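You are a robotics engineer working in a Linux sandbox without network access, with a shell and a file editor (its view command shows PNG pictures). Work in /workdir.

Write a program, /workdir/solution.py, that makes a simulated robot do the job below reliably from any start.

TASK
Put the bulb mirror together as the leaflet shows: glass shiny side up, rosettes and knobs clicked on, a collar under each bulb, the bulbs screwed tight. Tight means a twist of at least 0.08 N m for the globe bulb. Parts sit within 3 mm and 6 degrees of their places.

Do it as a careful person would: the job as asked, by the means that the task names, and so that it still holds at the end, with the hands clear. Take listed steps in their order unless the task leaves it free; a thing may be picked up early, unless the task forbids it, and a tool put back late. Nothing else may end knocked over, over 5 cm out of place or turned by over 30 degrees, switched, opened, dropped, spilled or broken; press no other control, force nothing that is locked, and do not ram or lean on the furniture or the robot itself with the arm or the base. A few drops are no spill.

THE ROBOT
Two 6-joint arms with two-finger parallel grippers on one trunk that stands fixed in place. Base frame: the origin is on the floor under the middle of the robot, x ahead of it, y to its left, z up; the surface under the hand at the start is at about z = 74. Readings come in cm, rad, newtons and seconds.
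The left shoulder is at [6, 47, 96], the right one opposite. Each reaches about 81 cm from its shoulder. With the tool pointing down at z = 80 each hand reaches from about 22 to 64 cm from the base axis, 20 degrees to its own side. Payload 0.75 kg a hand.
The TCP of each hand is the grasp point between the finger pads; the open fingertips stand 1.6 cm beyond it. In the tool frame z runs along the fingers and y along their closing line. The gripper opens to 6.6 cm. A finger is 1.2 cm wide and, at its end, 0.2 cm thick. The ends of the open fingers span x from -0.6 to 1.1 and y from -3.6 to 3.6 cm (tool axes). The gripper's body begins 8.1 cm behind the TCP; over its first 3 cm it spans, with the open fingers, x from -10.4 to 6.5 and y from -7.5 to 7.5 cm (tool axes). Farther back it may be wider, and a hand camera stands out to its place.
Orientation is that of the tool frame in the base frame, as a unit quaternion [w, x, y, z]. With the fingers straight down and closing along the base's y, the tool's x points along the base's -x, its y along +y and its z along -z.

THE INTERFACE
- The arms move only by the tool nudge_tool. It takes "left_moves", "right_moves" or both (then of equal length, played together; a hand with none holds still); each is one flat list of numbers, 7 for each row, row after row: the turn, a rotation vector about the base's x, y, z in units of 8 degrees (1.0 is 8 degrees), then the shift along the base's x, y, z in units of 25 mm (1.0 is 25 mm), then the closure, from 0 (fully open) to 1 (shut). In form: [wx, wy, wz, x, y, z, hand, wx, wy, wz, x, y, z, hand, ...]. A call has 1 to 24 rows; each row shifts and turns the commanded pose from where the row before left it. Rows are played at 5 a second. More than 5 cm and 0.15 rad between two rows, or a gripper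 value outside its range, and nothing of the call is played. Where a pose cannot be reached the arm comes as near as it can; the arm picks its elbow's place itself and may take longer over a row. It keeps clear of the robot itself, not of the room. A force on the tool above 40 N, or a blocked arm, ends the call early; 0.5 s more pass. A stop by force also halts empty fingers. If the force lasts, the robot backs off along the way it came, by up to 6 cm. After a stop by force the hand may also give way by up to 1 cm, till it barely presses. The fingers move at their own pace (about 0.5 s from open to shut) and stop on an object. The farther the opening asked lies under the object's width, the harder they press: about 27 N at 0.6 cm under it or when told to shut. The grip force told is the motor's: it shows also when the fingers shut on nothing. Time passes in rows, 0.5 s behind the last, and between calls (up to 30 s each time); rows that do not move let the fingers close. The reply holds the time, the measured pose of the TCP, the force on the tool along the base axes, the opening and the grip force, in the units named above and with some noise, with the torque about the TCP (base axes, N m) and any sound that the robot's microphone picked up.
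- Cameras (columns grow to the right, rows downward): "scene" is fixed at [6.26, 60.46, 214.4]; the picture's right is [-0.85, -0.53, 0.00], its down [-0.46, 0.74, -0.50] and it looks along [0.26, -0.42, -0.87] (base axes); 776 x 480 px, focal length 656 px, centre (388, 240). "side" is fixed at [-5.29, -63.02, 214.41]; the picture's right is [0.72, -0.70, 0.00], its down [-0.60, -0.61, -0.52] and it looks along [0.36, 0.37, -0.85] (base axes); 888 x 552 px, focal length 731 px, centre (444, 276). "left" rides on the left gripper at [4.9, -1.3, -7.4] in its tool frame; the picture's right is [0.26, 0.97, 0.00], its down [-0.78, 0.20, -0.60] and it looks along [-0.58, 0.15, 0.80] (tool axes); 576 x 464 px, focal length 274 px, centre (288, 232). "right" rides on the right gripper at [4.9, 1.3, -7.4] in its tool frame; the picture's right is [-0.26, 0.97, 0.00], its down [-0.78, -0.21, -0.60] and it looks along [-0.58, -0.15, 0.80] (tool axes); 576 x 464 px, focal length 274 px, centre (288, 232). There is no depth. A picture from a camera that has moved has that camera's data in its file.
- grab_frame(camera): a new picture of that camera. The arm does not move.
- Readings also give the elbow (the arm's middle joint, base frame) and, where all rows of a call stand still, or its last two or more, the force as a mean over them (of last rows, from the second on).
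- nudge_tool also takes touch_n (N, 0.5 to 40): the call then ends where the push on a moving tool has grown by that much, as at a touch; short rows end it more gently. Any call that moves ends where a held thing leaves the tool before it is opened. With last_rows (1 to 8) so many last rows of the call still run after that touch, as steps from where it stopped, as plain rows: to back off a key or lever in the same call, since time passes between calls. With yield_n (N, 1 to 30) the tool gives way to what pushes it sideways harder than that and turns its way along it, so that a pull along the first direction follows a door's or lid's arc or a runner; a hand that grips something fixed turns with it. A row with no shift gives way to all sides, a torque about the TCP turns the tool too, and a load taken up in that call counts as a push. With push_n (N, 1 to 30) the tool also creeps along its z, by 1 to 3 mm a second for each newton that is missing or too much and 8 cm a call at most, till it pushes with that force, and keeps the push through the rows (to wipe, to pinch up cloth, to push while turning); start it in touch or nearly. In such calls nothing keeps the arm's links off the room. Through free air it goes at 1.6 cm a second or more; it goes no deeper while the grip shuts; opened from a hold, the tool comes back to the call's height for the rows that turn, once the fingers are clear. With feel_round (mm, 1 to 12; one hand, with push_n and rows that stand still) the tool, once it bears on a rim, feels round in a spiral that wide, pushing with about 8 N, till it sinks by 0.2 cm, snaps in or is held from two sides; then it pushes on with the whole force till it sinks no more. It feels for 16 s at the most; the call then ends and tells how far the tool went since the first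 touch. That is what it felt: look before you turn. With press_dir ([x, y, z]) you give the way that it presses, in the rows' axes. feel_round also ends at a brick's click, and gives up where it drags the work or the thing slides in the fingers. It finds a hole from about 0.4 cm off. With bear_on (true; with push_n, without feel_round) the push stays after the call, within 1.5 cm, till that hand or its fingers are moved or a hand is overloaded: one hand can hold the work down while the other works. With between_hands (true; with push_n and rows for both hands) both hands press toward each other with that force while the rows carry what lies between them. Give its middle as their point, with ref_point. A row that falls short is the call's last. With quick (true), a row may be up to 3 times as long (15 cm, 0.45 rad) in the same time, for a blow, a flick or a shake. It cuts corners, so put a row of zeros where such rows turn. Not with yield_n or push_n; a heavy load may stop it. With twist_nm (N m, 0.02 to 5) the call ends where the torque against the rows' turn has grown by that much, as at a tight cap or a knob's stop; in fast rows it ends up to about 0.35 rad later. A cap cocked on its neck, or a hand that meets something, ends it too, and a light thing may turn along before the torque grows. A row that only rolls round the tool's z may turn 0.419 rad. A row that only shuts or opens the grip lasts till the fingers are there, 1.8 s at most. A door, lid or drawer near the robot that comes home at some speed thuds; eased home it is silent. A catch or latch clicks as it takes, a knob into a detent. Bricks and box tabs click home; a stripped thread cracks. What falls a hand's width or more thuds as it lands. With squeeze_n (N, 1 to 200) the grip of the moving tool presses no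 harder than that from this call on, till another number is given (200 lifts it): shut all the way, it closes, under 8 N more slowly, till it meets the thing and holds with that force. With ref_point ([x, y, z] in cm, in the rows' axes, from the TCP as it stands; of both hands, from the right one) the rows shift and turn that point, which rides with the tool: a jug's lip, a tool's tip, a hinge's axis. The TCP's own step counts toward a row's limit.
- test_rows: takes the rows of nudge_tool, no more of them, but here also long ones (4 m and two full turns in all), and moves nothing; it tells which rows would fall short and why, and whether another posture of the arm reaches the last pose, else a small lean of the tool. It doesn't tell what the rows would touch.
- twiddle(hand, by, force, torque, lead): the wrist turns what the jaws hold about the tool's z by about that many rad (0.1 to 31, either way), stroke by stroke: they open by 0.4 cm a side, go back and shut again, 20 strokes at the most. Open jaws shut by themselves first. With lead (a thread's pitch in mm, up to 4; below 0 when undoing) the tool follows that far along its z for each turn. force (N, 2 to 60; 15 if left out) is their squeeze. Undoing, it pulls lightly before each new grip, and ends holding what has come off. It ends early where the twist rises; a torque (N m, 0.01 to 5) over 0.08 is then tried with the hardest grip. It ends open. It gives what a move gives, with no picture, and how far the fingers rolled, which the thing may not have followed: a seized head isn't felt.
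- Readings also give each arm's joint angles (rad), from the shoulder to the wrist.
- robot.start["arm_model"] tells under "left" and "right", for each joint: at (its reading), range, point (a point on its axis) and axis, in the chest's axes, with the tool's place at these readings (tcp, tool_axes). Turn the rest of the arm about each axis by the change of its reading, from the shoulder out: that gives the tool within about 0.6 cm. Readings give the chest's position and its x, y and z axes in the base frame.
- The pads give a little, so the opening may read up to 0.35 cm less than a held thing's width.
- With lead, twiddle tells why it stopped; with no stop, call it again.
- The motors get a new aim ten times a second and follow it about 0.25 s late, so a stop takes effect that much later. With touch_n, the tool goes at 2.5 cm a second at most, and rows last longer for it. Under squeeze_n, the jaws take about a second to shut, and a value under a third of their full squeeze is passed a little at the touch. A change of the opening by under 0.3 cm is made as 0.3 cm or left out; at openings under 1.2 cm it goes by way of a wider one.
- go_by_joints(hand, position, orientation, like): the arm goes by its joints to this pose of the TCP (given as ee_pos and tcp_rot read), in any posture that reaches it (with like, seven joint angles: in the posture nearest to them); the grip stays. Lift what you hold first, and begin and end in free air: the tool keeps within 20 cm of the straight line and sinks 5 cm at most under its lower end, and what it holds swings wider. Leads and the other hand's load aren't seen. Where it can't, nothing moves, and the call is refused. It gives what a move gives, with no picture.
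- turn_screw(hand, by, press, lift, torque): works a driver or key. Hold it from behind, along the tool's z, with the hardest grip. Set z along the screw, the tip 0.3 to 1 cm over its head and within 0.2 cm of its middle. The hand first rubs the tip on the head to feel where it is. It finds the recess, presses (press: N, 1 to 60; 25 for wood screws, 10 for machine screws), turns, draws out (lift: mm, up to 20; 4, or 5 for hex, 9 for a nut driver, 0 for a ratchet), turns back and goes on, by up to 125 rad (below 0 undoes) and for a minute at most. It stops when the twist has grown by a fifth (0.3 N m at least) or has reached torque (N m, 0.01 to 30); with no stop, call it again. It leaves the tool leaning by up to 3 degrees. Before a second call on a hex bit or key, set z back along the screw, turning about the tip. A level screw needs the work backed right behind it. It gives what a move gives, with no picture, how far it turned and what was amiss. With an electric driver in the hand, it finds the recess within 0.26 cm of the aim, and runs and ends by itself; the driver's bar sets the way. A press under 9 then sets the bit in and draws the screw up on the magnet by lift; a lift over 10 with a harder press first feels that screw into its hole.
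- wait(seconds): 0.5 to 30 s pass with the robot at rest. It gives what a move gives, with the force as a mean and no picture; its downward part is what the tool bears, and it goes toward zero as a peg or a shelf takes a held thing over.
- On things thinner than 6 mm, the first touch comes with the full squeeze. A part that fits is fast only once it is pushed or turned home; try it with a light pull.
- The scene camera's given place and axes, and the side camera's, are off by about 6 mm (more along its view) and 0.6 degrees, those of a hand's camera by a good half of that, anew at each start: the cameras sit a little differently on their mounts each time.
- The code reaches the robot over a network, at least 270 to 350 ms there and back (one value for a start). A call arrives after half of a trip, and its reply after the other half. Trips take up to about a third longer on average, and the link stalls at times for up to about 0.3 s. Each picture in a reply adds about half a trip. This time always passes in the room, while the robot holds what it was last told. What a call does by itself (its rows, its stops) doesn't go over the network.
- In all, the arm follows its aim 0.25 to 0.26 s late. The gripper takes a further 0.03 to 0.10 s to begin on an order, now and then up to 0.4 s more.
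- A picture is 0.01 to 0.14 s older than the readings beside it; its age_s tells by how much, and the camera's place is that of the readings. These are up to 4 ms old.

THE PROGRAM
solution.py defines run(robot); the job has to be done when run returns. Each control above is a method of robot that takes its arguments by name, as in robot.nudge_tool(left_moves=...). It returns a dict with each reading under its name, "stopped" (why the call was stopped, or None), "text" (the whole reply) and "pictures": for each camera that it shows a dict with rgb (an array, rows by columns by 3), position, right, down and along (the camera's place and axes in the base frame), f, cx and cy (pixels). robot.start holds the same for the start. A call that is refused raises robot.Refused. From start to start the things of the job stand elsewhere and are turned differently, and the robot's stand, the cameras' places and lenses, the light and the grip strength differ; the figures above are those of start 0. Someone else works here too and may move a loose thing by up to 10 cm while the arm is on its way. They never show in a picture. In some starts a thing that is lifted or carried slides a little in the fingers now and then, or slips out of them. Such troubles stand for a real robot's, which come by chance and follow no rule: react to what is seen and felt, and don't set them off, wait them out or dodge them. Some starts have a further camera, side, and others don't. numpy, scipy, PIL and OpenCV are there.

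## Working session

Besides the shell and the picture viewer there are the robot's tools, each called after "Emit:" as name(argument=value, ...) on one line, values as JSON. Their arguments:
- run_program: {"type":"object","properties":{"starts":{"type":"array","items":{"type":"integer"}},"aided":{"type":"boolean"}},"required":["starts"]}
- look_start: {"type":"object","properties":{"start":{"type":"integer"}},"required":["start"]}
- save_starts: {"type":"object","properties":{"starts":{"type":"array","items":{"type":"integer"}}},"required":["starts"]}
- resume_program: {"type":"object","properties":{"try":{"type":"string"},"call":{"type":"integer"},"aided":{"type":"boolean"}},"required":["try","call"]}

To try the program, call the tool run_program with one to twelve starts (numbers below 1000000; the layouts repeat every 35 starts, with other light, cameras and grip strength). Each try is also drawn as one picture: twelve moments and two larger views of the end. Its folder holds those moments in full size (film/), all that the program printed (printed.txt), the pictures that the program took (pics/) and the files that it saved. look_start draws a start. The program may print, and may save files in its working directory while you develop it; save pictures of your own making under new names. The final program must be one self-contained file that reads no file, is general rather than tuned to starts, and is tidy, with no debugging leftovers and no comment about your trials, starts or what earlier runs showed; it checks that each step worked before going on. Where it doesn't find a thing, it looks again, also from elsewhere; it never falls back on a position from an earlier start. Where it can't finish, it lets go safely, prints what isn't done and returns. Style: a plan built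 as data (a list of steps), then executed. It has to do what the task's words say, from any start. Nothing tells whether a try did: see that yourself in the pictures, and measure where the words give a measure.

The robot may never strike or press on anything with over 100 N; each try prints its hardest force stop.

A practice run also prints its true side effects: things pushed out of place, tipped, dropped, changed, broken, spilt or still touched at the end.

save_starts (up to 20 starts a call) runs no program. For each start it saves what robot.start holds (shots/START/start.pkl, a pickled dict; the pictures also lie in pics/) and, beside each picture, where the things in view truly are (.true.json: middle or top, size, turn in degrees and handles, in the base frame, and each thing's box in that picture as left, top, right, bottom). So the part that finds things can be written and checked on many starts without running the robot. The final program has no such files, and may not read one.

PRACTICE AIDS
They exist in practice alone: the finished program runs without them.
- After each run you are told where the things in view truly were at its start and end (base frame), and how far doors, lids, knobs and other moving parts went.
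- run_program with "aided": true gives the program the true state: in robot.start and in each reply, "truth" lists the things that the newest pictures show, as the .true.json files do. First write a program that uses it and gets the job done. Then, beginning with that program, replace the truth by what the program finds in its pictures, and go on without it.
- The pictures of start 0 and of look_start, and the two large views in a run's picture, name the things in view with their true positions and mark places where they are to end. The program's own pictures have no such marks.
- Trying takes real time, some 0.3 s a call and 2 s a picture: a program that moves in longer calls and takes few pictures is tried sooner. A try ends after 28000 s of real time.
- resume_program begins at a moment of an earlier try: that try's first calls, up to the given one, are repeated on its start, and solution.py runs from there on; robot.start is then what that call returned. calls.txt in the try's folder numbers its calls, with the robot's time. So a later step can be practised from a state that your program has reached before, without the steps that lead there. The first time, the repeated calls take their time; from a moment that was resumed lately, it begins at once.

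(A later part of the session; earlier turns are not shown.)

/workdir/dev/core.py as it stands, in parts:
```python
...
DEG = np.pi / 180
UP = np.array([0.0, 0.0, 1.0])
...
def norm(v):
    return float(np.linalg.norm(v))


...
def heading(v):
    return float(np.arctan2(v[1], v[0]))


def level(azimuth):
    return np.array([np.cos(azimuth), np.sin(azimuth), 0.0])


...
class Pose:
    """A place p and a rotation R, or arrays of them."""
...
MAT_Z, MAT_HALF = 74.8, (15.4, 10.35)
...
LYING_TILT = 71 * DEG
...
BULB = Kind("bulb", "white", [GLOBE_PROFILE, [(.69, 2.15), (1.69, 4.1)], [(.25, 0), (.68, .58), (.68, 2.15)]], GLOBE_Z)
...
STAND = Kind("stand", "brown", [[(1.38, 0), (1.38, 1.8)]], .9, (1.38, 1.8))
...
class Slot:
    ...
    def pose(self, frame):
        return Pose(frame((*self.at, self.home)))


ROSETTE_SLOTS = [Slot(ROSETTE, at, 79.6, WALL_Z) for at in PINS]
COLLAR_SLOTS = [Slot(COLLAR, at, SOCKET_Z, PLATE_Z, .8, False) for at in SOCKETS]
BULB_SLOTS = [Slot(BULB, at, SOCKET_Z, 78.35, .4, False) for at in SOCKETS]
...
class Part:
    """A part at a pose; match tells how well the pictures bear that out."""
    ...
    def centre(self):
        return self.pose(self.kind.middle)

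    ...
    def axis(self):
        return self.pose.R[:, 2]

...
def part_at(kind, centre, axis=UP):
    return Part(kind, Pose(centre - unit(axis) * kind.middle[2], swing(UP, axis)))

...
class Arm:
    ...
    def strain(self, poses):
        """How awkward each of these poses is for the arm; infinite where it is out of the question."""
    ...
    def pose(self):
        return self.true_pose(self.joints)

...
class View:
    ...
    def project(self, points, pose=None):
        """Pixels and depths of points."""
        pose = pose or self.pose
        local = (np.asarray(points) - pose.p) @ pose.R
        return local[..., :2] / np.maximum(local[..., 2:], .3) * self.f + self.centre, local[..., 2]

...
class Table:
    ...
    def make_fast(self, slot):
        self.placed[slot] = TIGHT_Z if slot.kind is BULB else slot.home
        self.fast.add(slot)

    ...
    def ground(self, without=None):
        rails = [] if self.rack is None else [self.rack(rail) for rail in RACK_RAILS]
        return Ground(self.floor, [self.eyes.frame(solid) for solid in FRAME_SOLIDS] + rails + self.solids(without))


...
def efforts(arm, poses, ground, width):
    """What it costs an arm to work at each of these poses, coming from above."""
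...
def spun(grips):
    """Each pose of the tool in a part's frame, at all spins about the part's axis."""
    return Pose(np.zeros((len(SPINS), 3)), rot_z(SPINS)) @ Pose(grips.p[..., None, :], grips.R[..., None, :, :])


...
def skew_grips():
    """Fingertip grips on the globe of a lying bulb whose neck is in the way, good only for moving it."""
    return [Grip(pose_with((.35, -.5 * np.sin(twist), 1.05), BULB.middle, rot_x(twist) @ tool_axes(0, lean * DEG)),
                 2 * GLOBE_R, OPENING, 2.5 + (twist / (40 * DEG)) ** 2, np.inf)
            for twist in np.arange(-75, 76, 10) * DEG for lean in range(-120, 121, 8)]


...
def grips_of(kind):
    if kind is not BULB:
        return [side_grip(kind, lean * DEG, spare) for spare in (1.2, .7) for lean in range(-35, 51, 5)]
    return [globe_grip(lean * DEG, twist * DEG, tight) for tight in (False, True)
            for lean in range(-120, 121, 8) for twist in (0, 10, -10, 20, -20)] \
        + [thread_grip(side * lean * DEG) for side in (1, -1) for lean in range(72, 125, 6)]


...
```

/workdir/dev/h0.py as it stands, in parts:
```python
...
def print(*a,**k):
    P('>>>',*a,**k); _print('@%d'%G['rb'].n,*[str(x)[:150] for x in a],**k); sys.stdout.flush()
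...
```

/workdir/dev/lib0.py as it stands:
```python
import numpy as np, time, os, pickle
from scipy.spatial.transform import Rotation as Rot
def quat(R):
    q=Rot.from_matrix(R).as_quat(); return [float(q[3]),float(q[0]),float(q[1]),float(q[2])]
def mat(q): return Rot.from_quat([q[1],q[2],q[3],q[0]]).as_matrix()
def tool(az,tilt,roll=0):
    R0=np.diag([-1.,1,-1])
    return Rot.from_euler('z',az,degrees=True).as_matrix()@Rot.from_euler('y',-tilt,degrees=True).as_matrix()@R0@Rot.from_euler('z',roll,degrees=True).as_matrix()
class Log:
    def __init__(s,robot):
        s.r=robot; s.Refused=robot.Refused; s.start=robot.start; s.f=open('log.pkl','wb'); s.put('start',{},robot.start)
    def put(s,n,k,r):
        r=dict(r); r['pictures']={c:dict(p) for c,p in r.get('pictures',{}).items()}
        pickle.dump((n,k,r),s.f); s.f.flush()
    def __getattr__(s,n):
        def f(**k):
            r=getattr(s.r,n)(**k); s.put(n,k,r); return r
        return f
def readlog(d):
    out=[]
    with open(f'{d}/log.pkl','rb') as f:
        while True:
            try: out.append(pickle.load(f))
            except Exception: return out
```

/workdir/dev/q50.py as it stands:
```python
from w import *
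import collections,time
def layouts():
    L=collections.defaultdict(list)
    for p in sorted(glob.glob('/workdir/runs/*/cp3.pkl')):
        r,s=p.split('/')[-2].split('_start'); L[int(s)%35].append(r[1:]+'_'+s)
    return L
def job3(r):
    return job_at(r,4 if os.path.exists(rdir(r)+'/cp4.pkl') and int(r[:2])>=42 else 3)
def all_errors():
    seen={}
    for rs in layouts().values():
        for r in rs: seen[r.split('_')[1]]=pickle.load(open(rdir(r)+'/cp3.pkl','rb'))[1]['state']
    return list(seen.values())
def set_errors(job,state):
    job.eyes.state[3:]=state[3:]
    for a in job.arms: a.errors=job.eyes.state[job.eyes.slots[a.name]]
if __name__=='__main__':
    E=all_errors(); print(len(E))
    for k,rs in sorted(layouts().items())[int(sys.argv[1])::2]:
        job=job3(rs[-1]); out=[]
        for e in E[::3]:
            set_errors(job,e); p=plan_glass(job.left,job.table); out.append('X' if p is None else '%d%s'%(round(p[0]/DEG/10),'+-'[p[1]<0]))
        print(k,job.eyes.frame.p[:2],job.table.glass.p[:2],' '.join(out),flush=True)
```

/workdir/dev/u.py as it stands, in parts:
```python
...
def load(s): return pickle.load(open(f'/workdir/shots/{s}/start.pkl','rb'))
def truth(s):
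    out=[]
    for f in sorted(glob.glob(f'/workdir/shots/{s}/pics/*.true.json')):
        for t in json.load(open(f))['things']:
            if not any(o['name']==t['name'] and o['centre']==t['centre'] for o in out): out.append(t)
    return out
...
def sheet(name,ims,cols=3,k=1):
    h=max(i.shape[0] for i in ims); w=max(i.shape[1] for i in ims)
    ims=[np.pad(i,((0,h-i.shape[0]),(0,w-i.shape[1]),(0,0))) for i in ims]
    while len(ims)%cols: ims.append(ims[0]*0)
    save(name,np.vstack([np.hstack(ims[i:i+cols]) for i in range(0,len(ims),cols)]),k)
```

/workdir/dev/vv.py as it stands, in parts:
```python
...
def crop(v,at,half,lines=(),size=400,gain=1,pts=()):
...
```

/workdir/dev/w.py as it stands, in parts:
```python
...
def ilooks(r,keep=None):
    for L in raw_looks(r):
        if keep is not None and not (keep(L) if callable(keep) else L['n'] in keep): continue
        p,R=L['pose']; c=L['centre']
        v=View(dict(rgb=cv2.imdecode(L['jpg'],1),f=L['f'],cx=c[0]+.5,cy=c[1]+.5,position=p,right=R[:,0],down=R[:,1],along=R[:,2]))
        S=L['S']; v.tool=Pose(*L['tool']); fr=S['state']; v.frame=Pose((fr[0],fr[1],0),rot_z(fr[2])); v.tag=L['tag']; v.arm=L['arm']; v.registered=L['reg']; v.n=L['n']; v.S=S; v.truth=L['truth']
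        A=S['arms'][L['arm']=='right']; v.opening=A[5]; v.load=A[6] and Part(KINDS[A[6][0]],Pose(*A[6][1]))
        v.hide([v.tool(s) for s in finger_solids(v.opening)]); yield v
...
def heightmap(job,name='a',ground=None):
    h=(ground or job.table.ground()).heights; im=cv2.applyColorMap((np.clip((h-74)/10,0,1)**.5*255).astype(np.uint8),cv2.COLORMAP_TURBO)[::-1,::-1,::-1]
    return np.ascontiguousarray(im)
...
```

```bash
cd /workdir/dev; ls v; cat ends.py; cat u.py vv.py | head -120; sed -n 80,200p w.py
```

```text
import sys,glob,os,re,json
import numpy as np, cv2
run=sys.argv[1]
dirs=sorted(glob.glob(f'/workdir/runs/{run}_start*'))
tiles=[];t2=[]
for d in dirs:
    f=sorted(glob.glob(d+'/film/*.png'))[-1]
    im=cv2.imread(f)
    h,w=im.shape[:2]
    c=im[int(h*.15):int(h*.8),int(w*.28):int(w*.78)]
    c=cv2.resize(c,(480,386),interpolation=cv2.INTER_CUBIC)
    cv2.putText(c,d.split('start')[-1],(5,20),0,.7,(0,0,255),2); tiles.append(c)
    ps=sorted(glob.glob(d+'/pics/*.png'),key=lambda p:int(os.path.basename(p).split('_')[0]))
    c=cv2.resize(cv2.imread(ps[-1]),(480,386)); cv2.putText(c,d.split('start')[-1],(5,20),0,.7,(0,0,255),2); t2.append(c)
for name,t in (('a',tiles),('b',t2)):
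    while len(t)%4: t.append(np.zeros_like(t[0]))
    cv2.imwrite(f'/workdir/v/{name}.png',np.vstack([np.hstack(t[i:i+4]) for i in range(0,len(t),4)]))
import pickle, json, numpy as np, cv2, glob
def load(s): return pickle.load(open(f'/workdir/shots/{s}/start.pkl','rb'))
def truth(s):
    out=[]
    for f in sorted(glob.glob(f'/workdir/shots/{s}/pics/*.true.json')):
        for t in json.load(open(f))['things']:
            if not any(o['name']==t['name'] and o['centre']==t['centre'] for o in out): out.append(t)
    return out
def save(name,rgb,k=1):
    if k!=1: rgb=cv2.resize(rgb,None,fx=k,fy=k,interpolation=cv2.INTER_CUBIC)
    cv2.imwrite('/workdir/v/'+name+'.png',rgb[:,:,::-1])
def proj(p,X):
    d=np.asarray(X,float)-p['position']; z=d@p['along']
    return np.stack([p['cx']+p['f']*(d@p['right'])/z,p['cy']+p['f']*(d@p['down'])/z],-1)
def ortho(p,z,x0,x1,y0,y1,s):
    xs=np.arange(x1,x0,-1/s); ys=np.arange(y1,y0,-1/s)
    X=np.stack([*np.meshgrid(xs,ys,indexing='ij'),np.full((len(xs),len(ys)),z)],-1)
    uv=proj(p,X).astype(np.float32)
    return cv2.remap(p['rgb'],uv[...,0]-.5,uv[...,1]-.5,cv2.INTER_CUBIC)
from lib0 import *
def last(): return sorted(glob.glob('/workdir/runs/*'))[-1]
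def pics(d,cam=None):
    return [(i,c,p) for i,(n,k,r) in enumerate(readlog(d)) if i for c,p in r['pictures'].items() if cam in (None,c)]
def sheet(name,ims,cols=3,k=1):
    h=max(i.shape[0] for i in ims); w=max(i.shape[1] for i in ims)
    ims=[np.pad(i,((0,h-i.shape[0]),(0,w-i.shape[1]),(0,0))) for i in ims]
    while len(ims)%cols: ims.append(ims[0]*0)
    save(name,np.vstack([np.hstack(ims[i:i+cols]) for i in range(0,len(ims),cols)]),k)
from u import *
from core import *
np.set_printoptions(precision=2,suppress=True,linewidth=170)
def views(run):
    out=[]
    for tag,name,rgb,f,c,p,R,tp,tR,fr,reg,w,others in pickle.load(open(f'/workdir/runs/{run}/views.pkl','rb')):
        v=View(dict(rgb=rgb,f=f,cx=c[0]+.5,cy=c[1]+.5,position=p,right=R[:,0],down=R[:,1],along=R[:,2]))
        v.tool=Pose(tp,tR); v.frame=Pose((fr[0],fr[1],0),rot_z(fr[2])); v.tag=tag; v.arm=name; v.registered=reg; v.opening=w; v.others=others
        out.append(v)
    return out
def crop(v,at,half,lines=(),size=400,gain=1,pts=()):
    c,d=v.project(np.asarray(at,float)); h=half*v.f/d; k=size/(2*h)
    M=np.array([[k,0,size/2-k*c[0]],[0,k,size/2-k*c[1]]])
    im=cv2.warpAffine(v.rgb,M,(size,size),flags=cv2.INTER_CUBIC)
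    if gain!=1: im=(255*(im/255.)**(1/gain)).astype(np.uint8)
    for L in lines:
        p=v.project(L)[0]*k+M[:,2]
        cv2.polylines(im,[(p*8).round().astype(np.int32)],True,(0,255,0),1,cv2.LINE_AA,3)
    for P in pts:
        for p in v.project(np.reshape(P,(-1,3)))[0]*k+M[:,2]: cv2.circle(im,tuple((p*8).round().astype(int)),8,(255,0,0),-1,cv2.LINE_AA,3)
    return im
def tri(pairs):
    A=np.zeros((3,3)); b=np.zeros(3)
    for v,px in pairs:
        r=v.ray(px); M=np.eye(3)-np.outer(r,r); A+=M; b+=M@v.pose.p
    return np.linalg.solve(A,b)
    T=[t for t in (v.truth or []) if part.kind.name in t['name'] and 'frame' not in t['name'] and (part.kind.name!='bulb' or 'globe' in t['name'])]
    c=part.pose((0,0,part.kind.height/2)); t=min(T,key=lambda t:norm(t['centre']-c)); return (c-t['centre'])*10
def moves(r,name='frame',tol=.15):
    last=None
    for n,c,k,rep in log(r):
        for t in rep.get('truth') or []:
            if name in t['name']:
                cur=np.r_[t['centre'],t['yaw']*.25]
                if last is None or abs(cur-last).max()>tol: print(n,t['centre'],t['yaw'],end=' | '); last=cur
    print()
def job_at(r,step):
    n,S=pickle.load(open(rdir(r)+'/cp%d.pkl'%step,'rb')); job=Assembler(Fake(r)); T=job.table; up=lambda t: None if t is None else Pose(*t)
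    job.eyes.state=S['state']; job.eyes.spread=S['spread']; T.floor=S['floor']; T.loose=[Part(KINDS[n],up(p),m) for n,p,m in S['loose']]
    T.placed={ALL_SLOTS[i]:z for i,z in S['placed'].items()}; T.fast={ALL_SLOTS[i] for i in S.get('fast',[])}; T.loose_glass=up(S['glass']); T.rack=up(S['rack']); T.glass_seated=S.get('seated',bool(S['placed']))
    for a,(c,b,cl,ast,q,w,l) in zip(job.arms,S['arms']):
        a.command,a.bias,a.closure,a.astray,a.joints,a.width=c,b,cl,ast,q,w; a.errors=job.eyes.state[job.eyes.slots[a.name]]
    return job
def lean_of(g): return np.arctan2(-g.pose.R[2,0],-g.pose.R[2,2])/DEG
def heightmap(job,name='a',ground=None):
    h=(ground or job.table.ground()).heights; im=cv2.applyColorMap((np.clip((h-74)/10,0,1)**.5*255).astype(np.uint8),cv2.COLORMAP_TURBO)[::-1,::-1,::-1]
    return np.ascontiguousarray(im)
def restore(job,S):
    T=job.table; up=lambda t: None if t is None else Pose(*t)
    job.eyes.state=S['state'].copy(); job.eyes.spread=S['spread'].astype(float); job.eyes.spread=(job.eyes.spread+job.eyes.spread.T)/2+np.eye(45)*1e-9; T.loose=[Part(KINDS[n],up(p),m) for n,p,m in S['loose']]
    T.placed={ALL_SLOTS[i]:z for i,z in S['placed'].items()}; T.fast={ALL_SLOTS[i] for i in S.get('fast',[])}; T.loose_glass=up(S['glass']); T.rack=up(S['rack']); T.glass_seated=S.get('seated',bool(S['placed']))
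    for a,(c,b,cl,ast,q,w,l) in zip(job.arms,S['arms']):
        a.command,a.bias,a.closure,a.astray,a.joints,a.width=c,b,cl,ast,q,w; a.errors=job.eyes.state[job.eyes.slots[a.name]]; a.load=l and Part(KINDS[l[0]],up(l[1]))
def relook(job,L,shift=(0,0,0),doubt=0):
    restore(job,L['S']); arm=job.arms[L['arm']=='right']; E=job.eyes; E.state[:3]+=shift; E.doubt_frame(doubt)
    P=arm.forward(arm.joints)@E.mounts[arm.name]; c=L['centre']
    E.grab=lambda name: View(dict(rgb=cv2.imdecode(L['jpg'],1),f=L['f'],cx=c[0]+.5,cy=c[1]+.5,position=P.p,right=P.R[:,0],down=P.R[:,1],along=P.R[:,2]))
    v=job.look(arm); v.n=L['n']; v.arm=L['arm']; v.frame=E.frame; return v,arm
def short(k): return k.replace('the ','').replace(' at ','').replace('screw tight','T').replace('set ','').replace('.0','').replace(' 14.8)','L').replace(' -14.8)','R').replace(' 10.1)','L').replace(' -10.1)','R')[:16]
def marks_image(job,v,arm):
    im=v.rgb.copy(); M=job.table.landmarks(v,[arm.load.seen_from(v.tool)] if arm.load else [])
    for m,col in zip(M,((255,0,0),(0,255,0))):
        for p in m.outline(job.eyes.frame.inverse()@v.pose)[1]: cv2.circle(im,tuple((p*8).round().astype(int)),8,col,-1,cv2.LINE_AA,3)
    cv2.putText(im,'%d %s %s'%(v.n,v.arm[0],'+' if v.registered else '-'),(5,22),0,.7,(255,0,0),2); return imls: cannot access 'v': No such file or directory
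```

View /workdir/v/a.png

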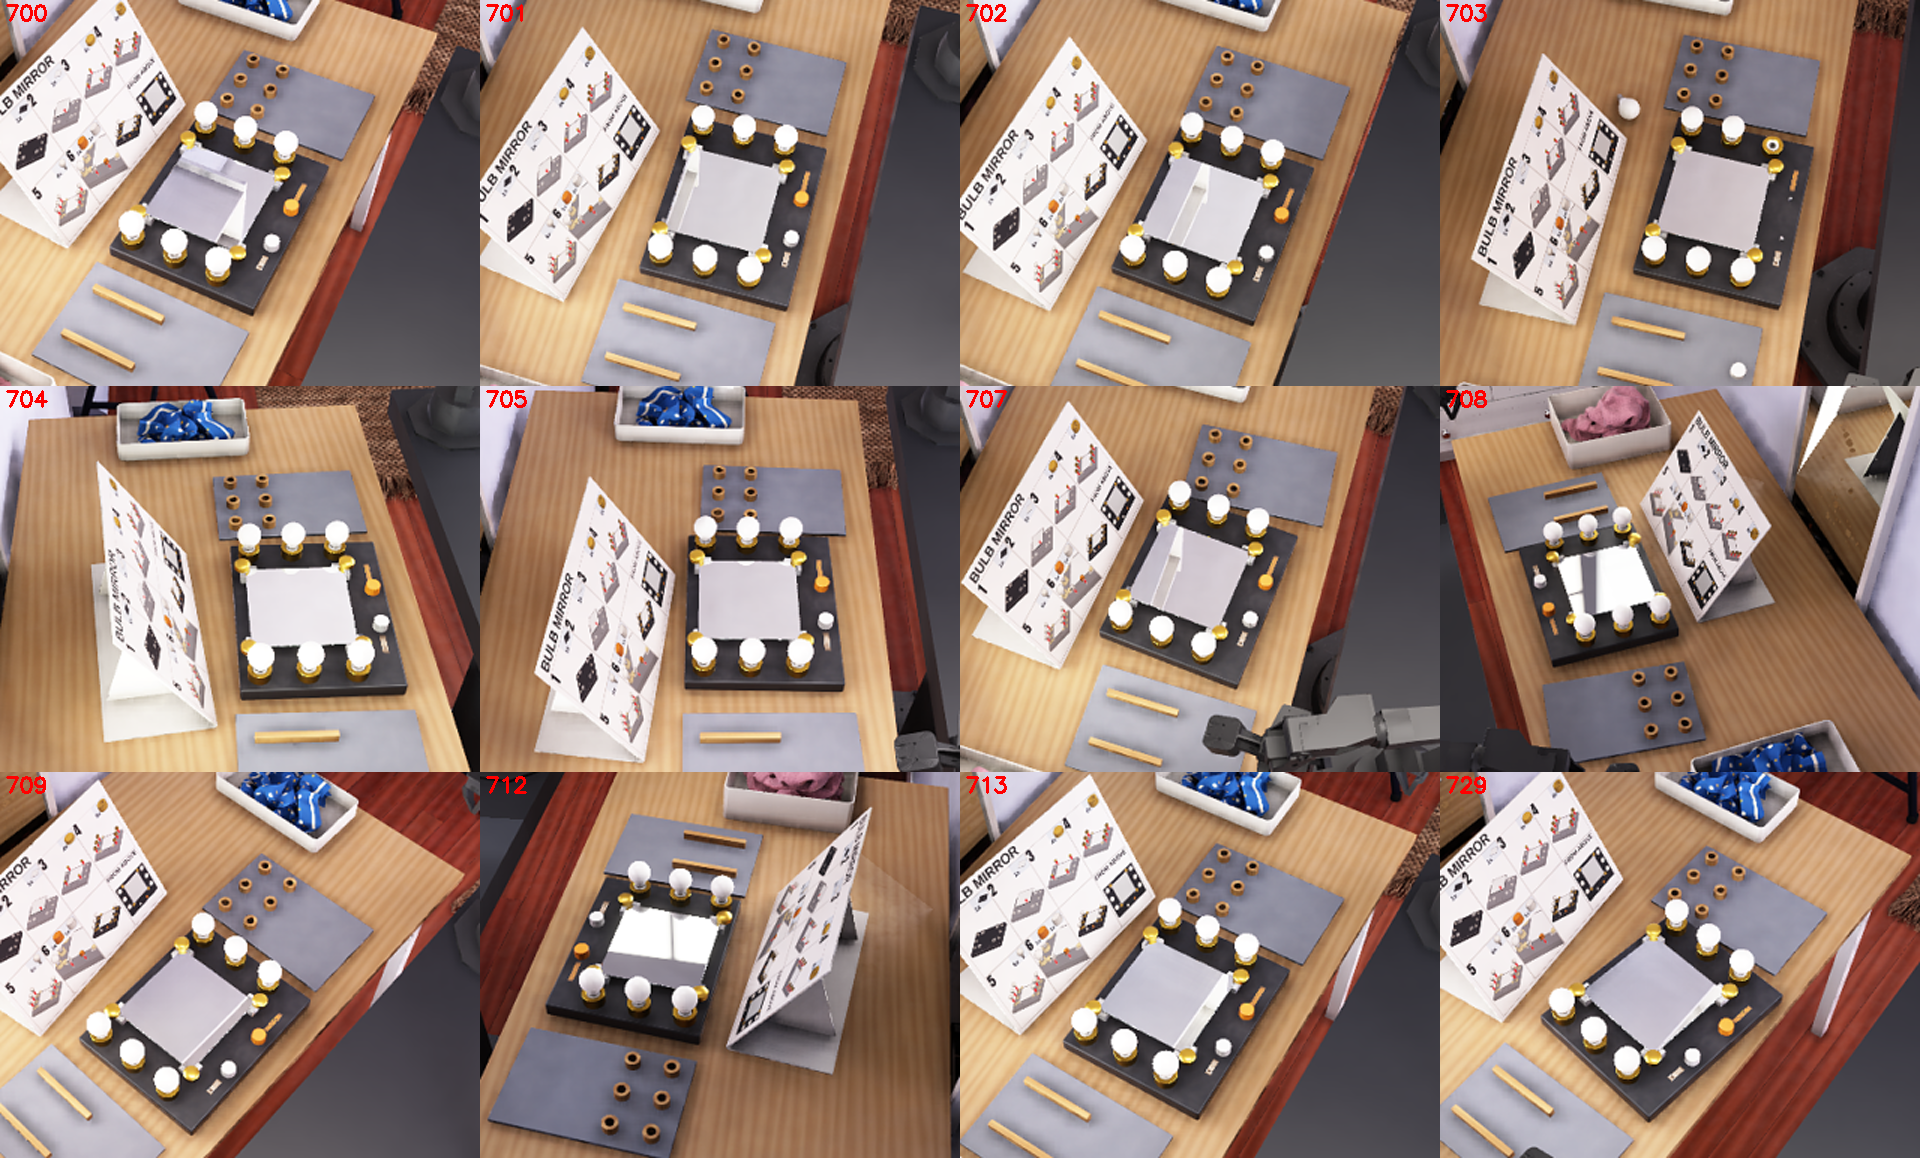

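```bash
cd /workdir/dev; cat > q53.py <<'E'
from q50 import *
for t in truth(3):
    if 'bulb' in t['name'] or 'leaf' in t['name']: print(t)
r='46_703'
job=job3(r)
V=[v for v in ilooks(r) if v.arm=='right']
c=np.array([71,-12.9,76.3])
ims=[]
for v in V:
    px,d=v.project(c)
    if d>0 and 0<px[0]<576 and 0<px[1]<464: 
        im=crop(v,c,8,size=400); cv2.putText(im,'%d'%v.n,(5,22),0,.7,(255,0,0),2); ims.append(im)
hm=heightmap(job); print(hm.shape)
ims.append(cv2.resize(hm[60:260,300:500],(400,400),interpolation=cv2.INTER_NEAREST))
sheet('a',ims[-12:],4)
E
python3 q53.py
```

```text
{'name': 'bulb mirror frame', 'centre': [47.6, 8.6, 76.8], 'size': [36.0, 29.0, 5.6], 'yaw': -91.0, 'tilt': 0, 'foot_top_z': [74.0, 79.6], 'box': [98, 40, 391, 298]}
{'name': 'bulb collar', 'centre': [45.8, -15.9, 75.9], 'size': [4.2, 4.0, 2.2], 'yaw': -90.0, 'tilt': 0, 'foot_top_z': [74.8, 77.0], 'box': [35, 114, 80, 150]}
{'name': 'bulb collar', 'centre': [45.8, -22.5, 75.9], 'size': [4.2, 4.0, 2.2], 'yaw': -90.0, 'tilt': 0, 'foot_top_z': [74.8, 77.0], 'box': [0, 97, 30, 134]}
{'name': 'bulb collar', 'centre': [45.8, -29.1, 75.9], 'size': [4.2, 4.0, 2.2], 'yaw': -90.0, 'tilt': 0, 'foot_top_z': [74.8, 77.0]}
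{'name': 'bulb collar', 'centre': [35.2, -14.0, 75.9], 'size': [4.2, 4.0, 2.2], 'yaw': 41.0, 'tilt': 0, 'foot_top_z': [74.8, 77.0], 'box': [34, 24, 86, 69]}
{'name': 'bulb collar', 'centre': [38.8, -22.5, 75.9], 'size': [4.2, 4.0, 2.2], 'yaw': -90.0, 'tilt': 0, 'foot_top_z': [74.8, 77.0], 'box': [0, 39, 18, 77]}
{'name': 'bulb collar', 'centre': [33.7, -32.0, 75.6], 'size': [4.2, 4.0, 2.2], 'yaw': 130.0, 'tilt': 15, 'foot_top_z': [73.9, 77.3]}
{'name': 'globe bulb', 'centre': [61.8, -15.9, 78.6], 'size': [4.5, 4.5, 7.7], 'yaw': -90.0, 'tilt': 0, 'foot_top_z': [74.8, 82.5]}
{'name': 'globe bulb', 'centre': [72.1, -12.9, 75.7], 'size': [4.5, 4.5, 7.7], 'yaw': -22.0, 'tilt': 71, 'foot_top_z': [72.4, 79.1]}
{'name': 'globe bulb', 'centre': [66.4, -34.9, 75.7], 'size': [4.5, 4.5, 7.7], 'yaw': -61.0, 'tilt': 71, 'foot_top_z': [71.5, 80.0]}
{'name': 'globe bulb', 'centre': [54.8, -15.9, 78.6], 'size': [4.5, 4.5, 7.7], 'yaw': -90.0, 'tilt': 0, 'foot_top_z': [74.8, 82.5]}
{'name': 'globe bulb', 'centre': [51.2, -21.0, 76.5], 'size': [4.5, 4.5, 7.7], 'yaw': 116.0, 'tilt': 71, 'foot_top_z': [72.3, 80.8], 'box': [0, 133, 52, 176]}
{'name': 'globe bulb', 'centre': [44.2, -34.4, 75.7], 'size': [4.5, 4.5, 7.7], 'yaw': 122.0, 'tilt': 71, 'foot_top_z': [71.5, 80.0]}
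(360, 680, 3)
```

View /workdir/v/a.png

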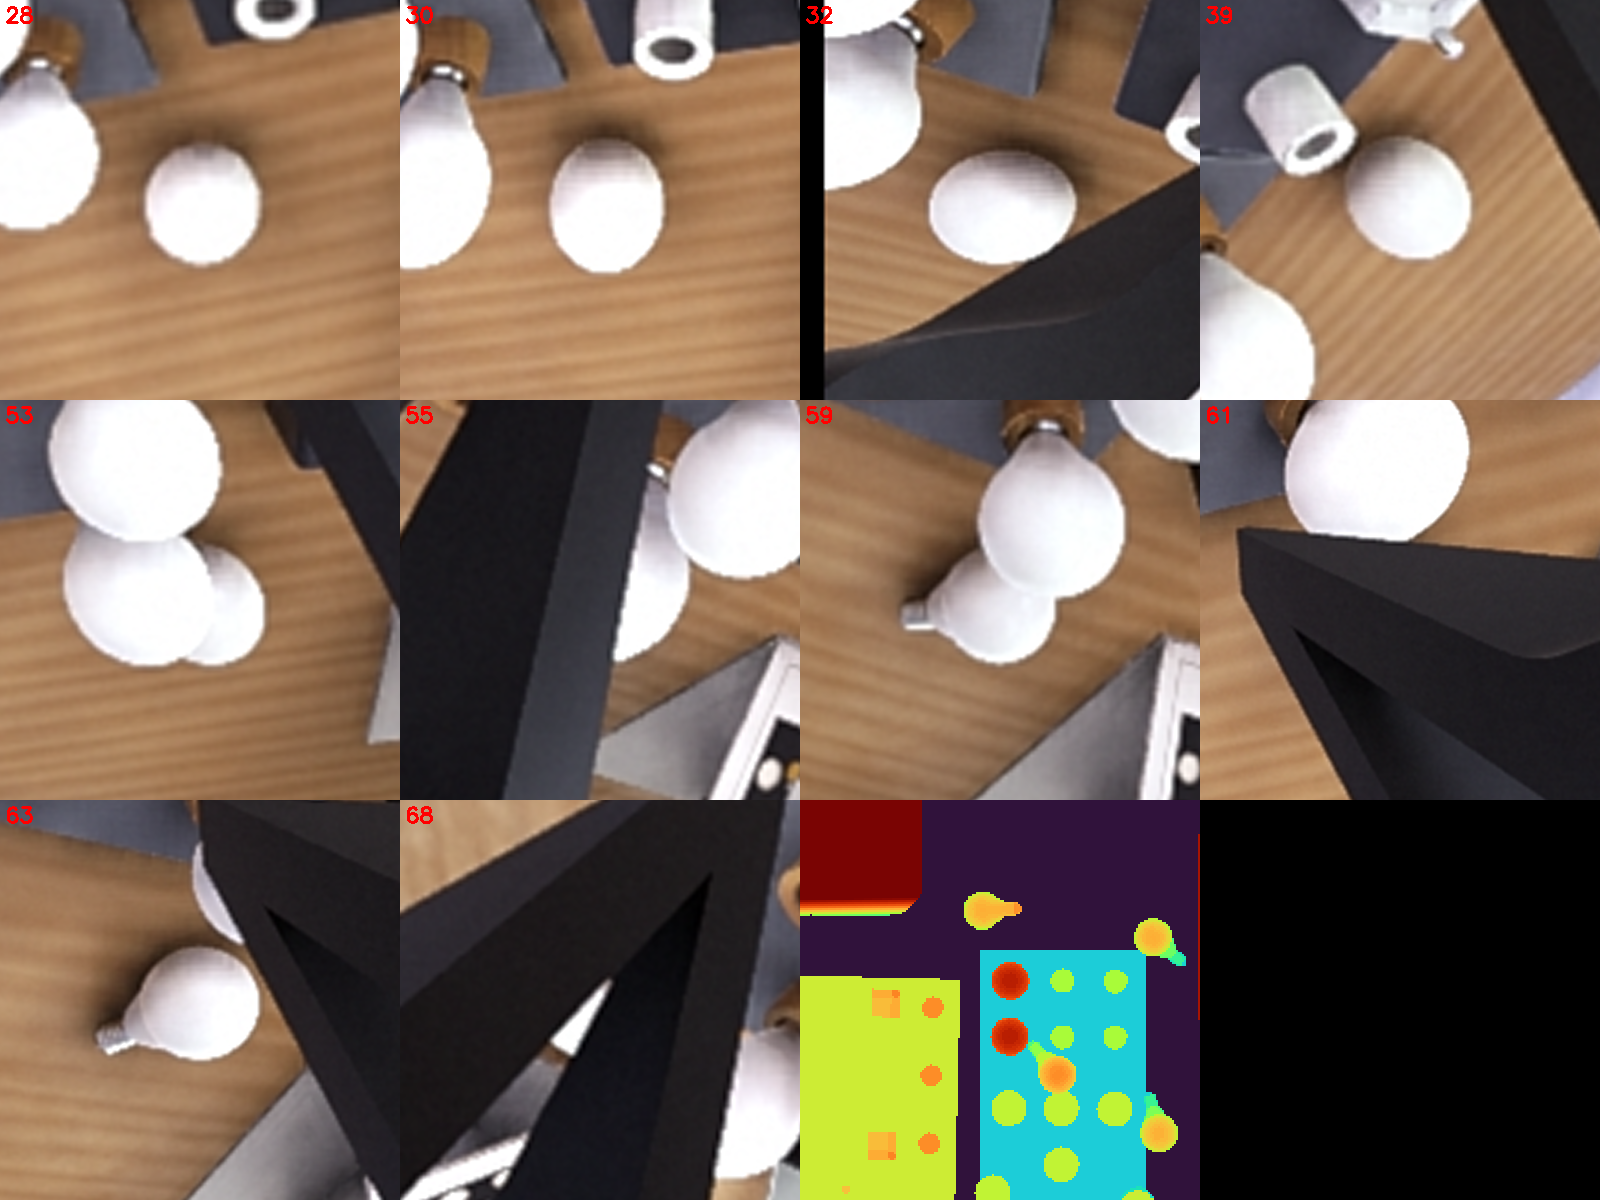

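```bash
cd /workdir/dev; cat > q54.py <<'E'
from q50 import *
r='46_703'
job=job3(r); T=job.table
E=all_errors()
c=np.array([71,-12.85,76.25]); ax=level(heading(np.array([-.9,.4])))*np.sin(LYING_TILT)+UP*np.cos(LYING_TILT)
far=part_at(BULB,c,ax)
T.glass_seated=True
for s in ROSETTE_SLOTS: T.make_fast(s)
for s in COLLAR_SLOTS: T.placed[s]=s.home
stands=[p for p in T.loose if p.kind is STAND]+[Part(STAND,Pose((*p.centre[:2],MAT_Z))) for p in T.loose if p.kind is BULB and p.axis[2]>.9]
bulbs=[p for p in T.loose if p.kind is BULB and norm(p.centre-c)>2]
def best(label):
    g=T.ground(); out=[]
    for e in E[::6]:
        set_errors(job,e); G=grips_of(BULB)+skew_grips(); b=(np.inf,None)
        for gr in G:
            P=far.pose@spun(gr.pose); cs=efforts(job.right,P,g,gr.opening)
            if cs.min()+gr.moving<b[0]: b=(cs.min()+gr.moving,gr,P[cs.argmin()])
        if b[1]: out.append('%.1f(%.1f,o%.1f,l%d,s%.1f)'%(b[0],b[1].moving,b[1].opening,np.arccos(-b[2].R[2,2])/DEG,job.right.strain(b[2])))
        else: out.append('X')
    print(label,' '.join(out),flush=True)
T.loose=[]; best('bare')
T.loose=stands; best('stands')
T.loose=stands+bulbs; best('stands+bulbs')
T.loose=stands
for s in BULB_SLOTS[:5]: T.make_fast(s)
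best('five in')
print(job.right.upper,job.right.fore,job.right.hand)
E
python3 q54.py
```

```text
bare 8.9(3.3,o6.6,l47,s5.0) 10.4(3.8,o6.6,l50,s5.2) 10.3(3.8,o6.6,l50,s5.0) 10.4(3.8,o6.6,l50,s5.2) 8.8(3.3,o6.6,l47,s4.9) 8.7(3.3,o6.6,l47,s4.8) 10.2(3.8,o6.6,l50,s4.9) 8.5(3.3,o6.6,l47,s4.6)
stands 13.0(4.4,o6.6,l50,s4.7) 13.3(4.4,o6.6,l50,s4.9) 13.1(4.4,o6.6,l50,s4.8) 13.3(4.4,o6.6,l50,s4.9) 12.3(2.9,o6.6,l50,s5.0) 12.2(2.9,o6.6,l50,s4.9) 13.1(4.4,o6.6,l50,s4.7) 12.0(2.9,o6.6,l50,s4.7)
stands+bulbs X X X X X X X X
five in 13.0(4.4,o6.6,l50,s4.7) 13.3(4.4,o6.6,l50,s4.9) 13.1(4.4,o6.6,l50,s4.8) 13.3(4.4,o6.6,l50,s4.9) 12.3(2.9,o6.6,l50,s5.0) 12.2(2.9,o6.6,l50,s4.9) 13.1(4.4,o6.6,l50,s4.7) 12.0(2.9,o6.6,l50,s4.7)
30.586132478625014 30.000603327266607 19.974891739381217
```

```bash
cd /workdir/runs/045_start703; wc -l calls.txt; ls pics | wc -l; ls pics | sort -n | tail -5; sed -n 1,5p calls.txt | cut -c1-250; grep -n "squeeze" calls.txt | tail -12 | cut -c1-200
```

```text
1090 calls.txt
492
1154_right.png
1156_right.json
1156_right.png
1159_right.json
1159_right.png
1 2.6 s go_by_joints
2 3.9 s nudge_tool
3 4.2 s grab_frame
4 5.6 s nudge_tool
5 6.0 s grab_frame
```

```bash
cd /workdir/runs/045_start703; cat pics/1159_right.json | head -c 600; echo; python3 - <<'E'
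import glob,json,numpy as np
fs=sorted(glob.glob('pics/*.json'),key=lambda p:int(p.split('/')[1].split('_')[0]))
for f in fs[-110:]:
    d=json.load(open(f)); 
    if 'position' in d and np.linalg.norm(np.array(d['position'])-[71,-13,76])<24: print(f,np.round(d['position'],1),np.round(d['along'],2))
E
```

```text
{"position": [51.07, -44.4, 99.17], "right": [-0.8995, -0.3076, -0.3102], "down": [-0.4241, 0.7857, 0.4504], "along": [0.1051, 0.5367, -0.8372], "f": 274.0, "cx": 288.0, "cy": 232.0, "age_s": 0.034}
pics/846_right.json [ 57.9 -27.8  86.8] [ 0.9  -0.36 -0.23]
pics/852_right.json [ 59.8 -29.   83.7] [ 0.9  -0.37 -0.23]
pics/999_right.json [ 60.1 -19.4  83.9] [ 0.7   0.71 -0.12]
```

```bash
cd /workdir/runs/045_start703; ls pics/*.png | sed 's/pics.//;s/_right.png/r/;s/_left.png/l/' | sort -n | awk '$1+0>900' | tr '\n' ' '; python3 - <<'E'
import cv2,numpy as np,glob
fs=sorted(glob.glob('pics/*.png'),key=lambda p:int(p.split('/')[1].split('_')[0]))
i=fs.index('pics/999_right.png')
ims=[]
for f in fs[i-5:i+4]:
    im=cv2.imread(f); cv2.putText(im,f[5:],(5,22),0,.7,(0,0,255),2); ims.append(im)
cv2.imwrite('/workdir/v/a.png',np.vstack([np.hstack(ims[k:k+3]) for k in (0,3,6)]))
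E
```

```text
901l 909l 913l 915l 970l 977l 980r 982r 984r 986r 988r 990r 992r 994r 997r 999r 1011l 1014r 1016r 1018r 1020r 1022r 1024r 1026r 1028r 1031r 1036l 1039r 1041r 1043r 1045r 1047r 1049r 1051r 1054r 1057r 1062l 1065r 1067r 1069r 1071r 1073r 1075r 1077r 1079r 1082r 1087l 1090r 1092r 1095r 1097r 1099r 1101r 1103r 1105r 1108r 1113l 1116r 1118r 1120r 1122r 1124r 1126r 1128r 1130r 1133r 1139l 1142r 1144r 1146r 1148r 1150r 1152r 1154r 1156r 1159r 
```

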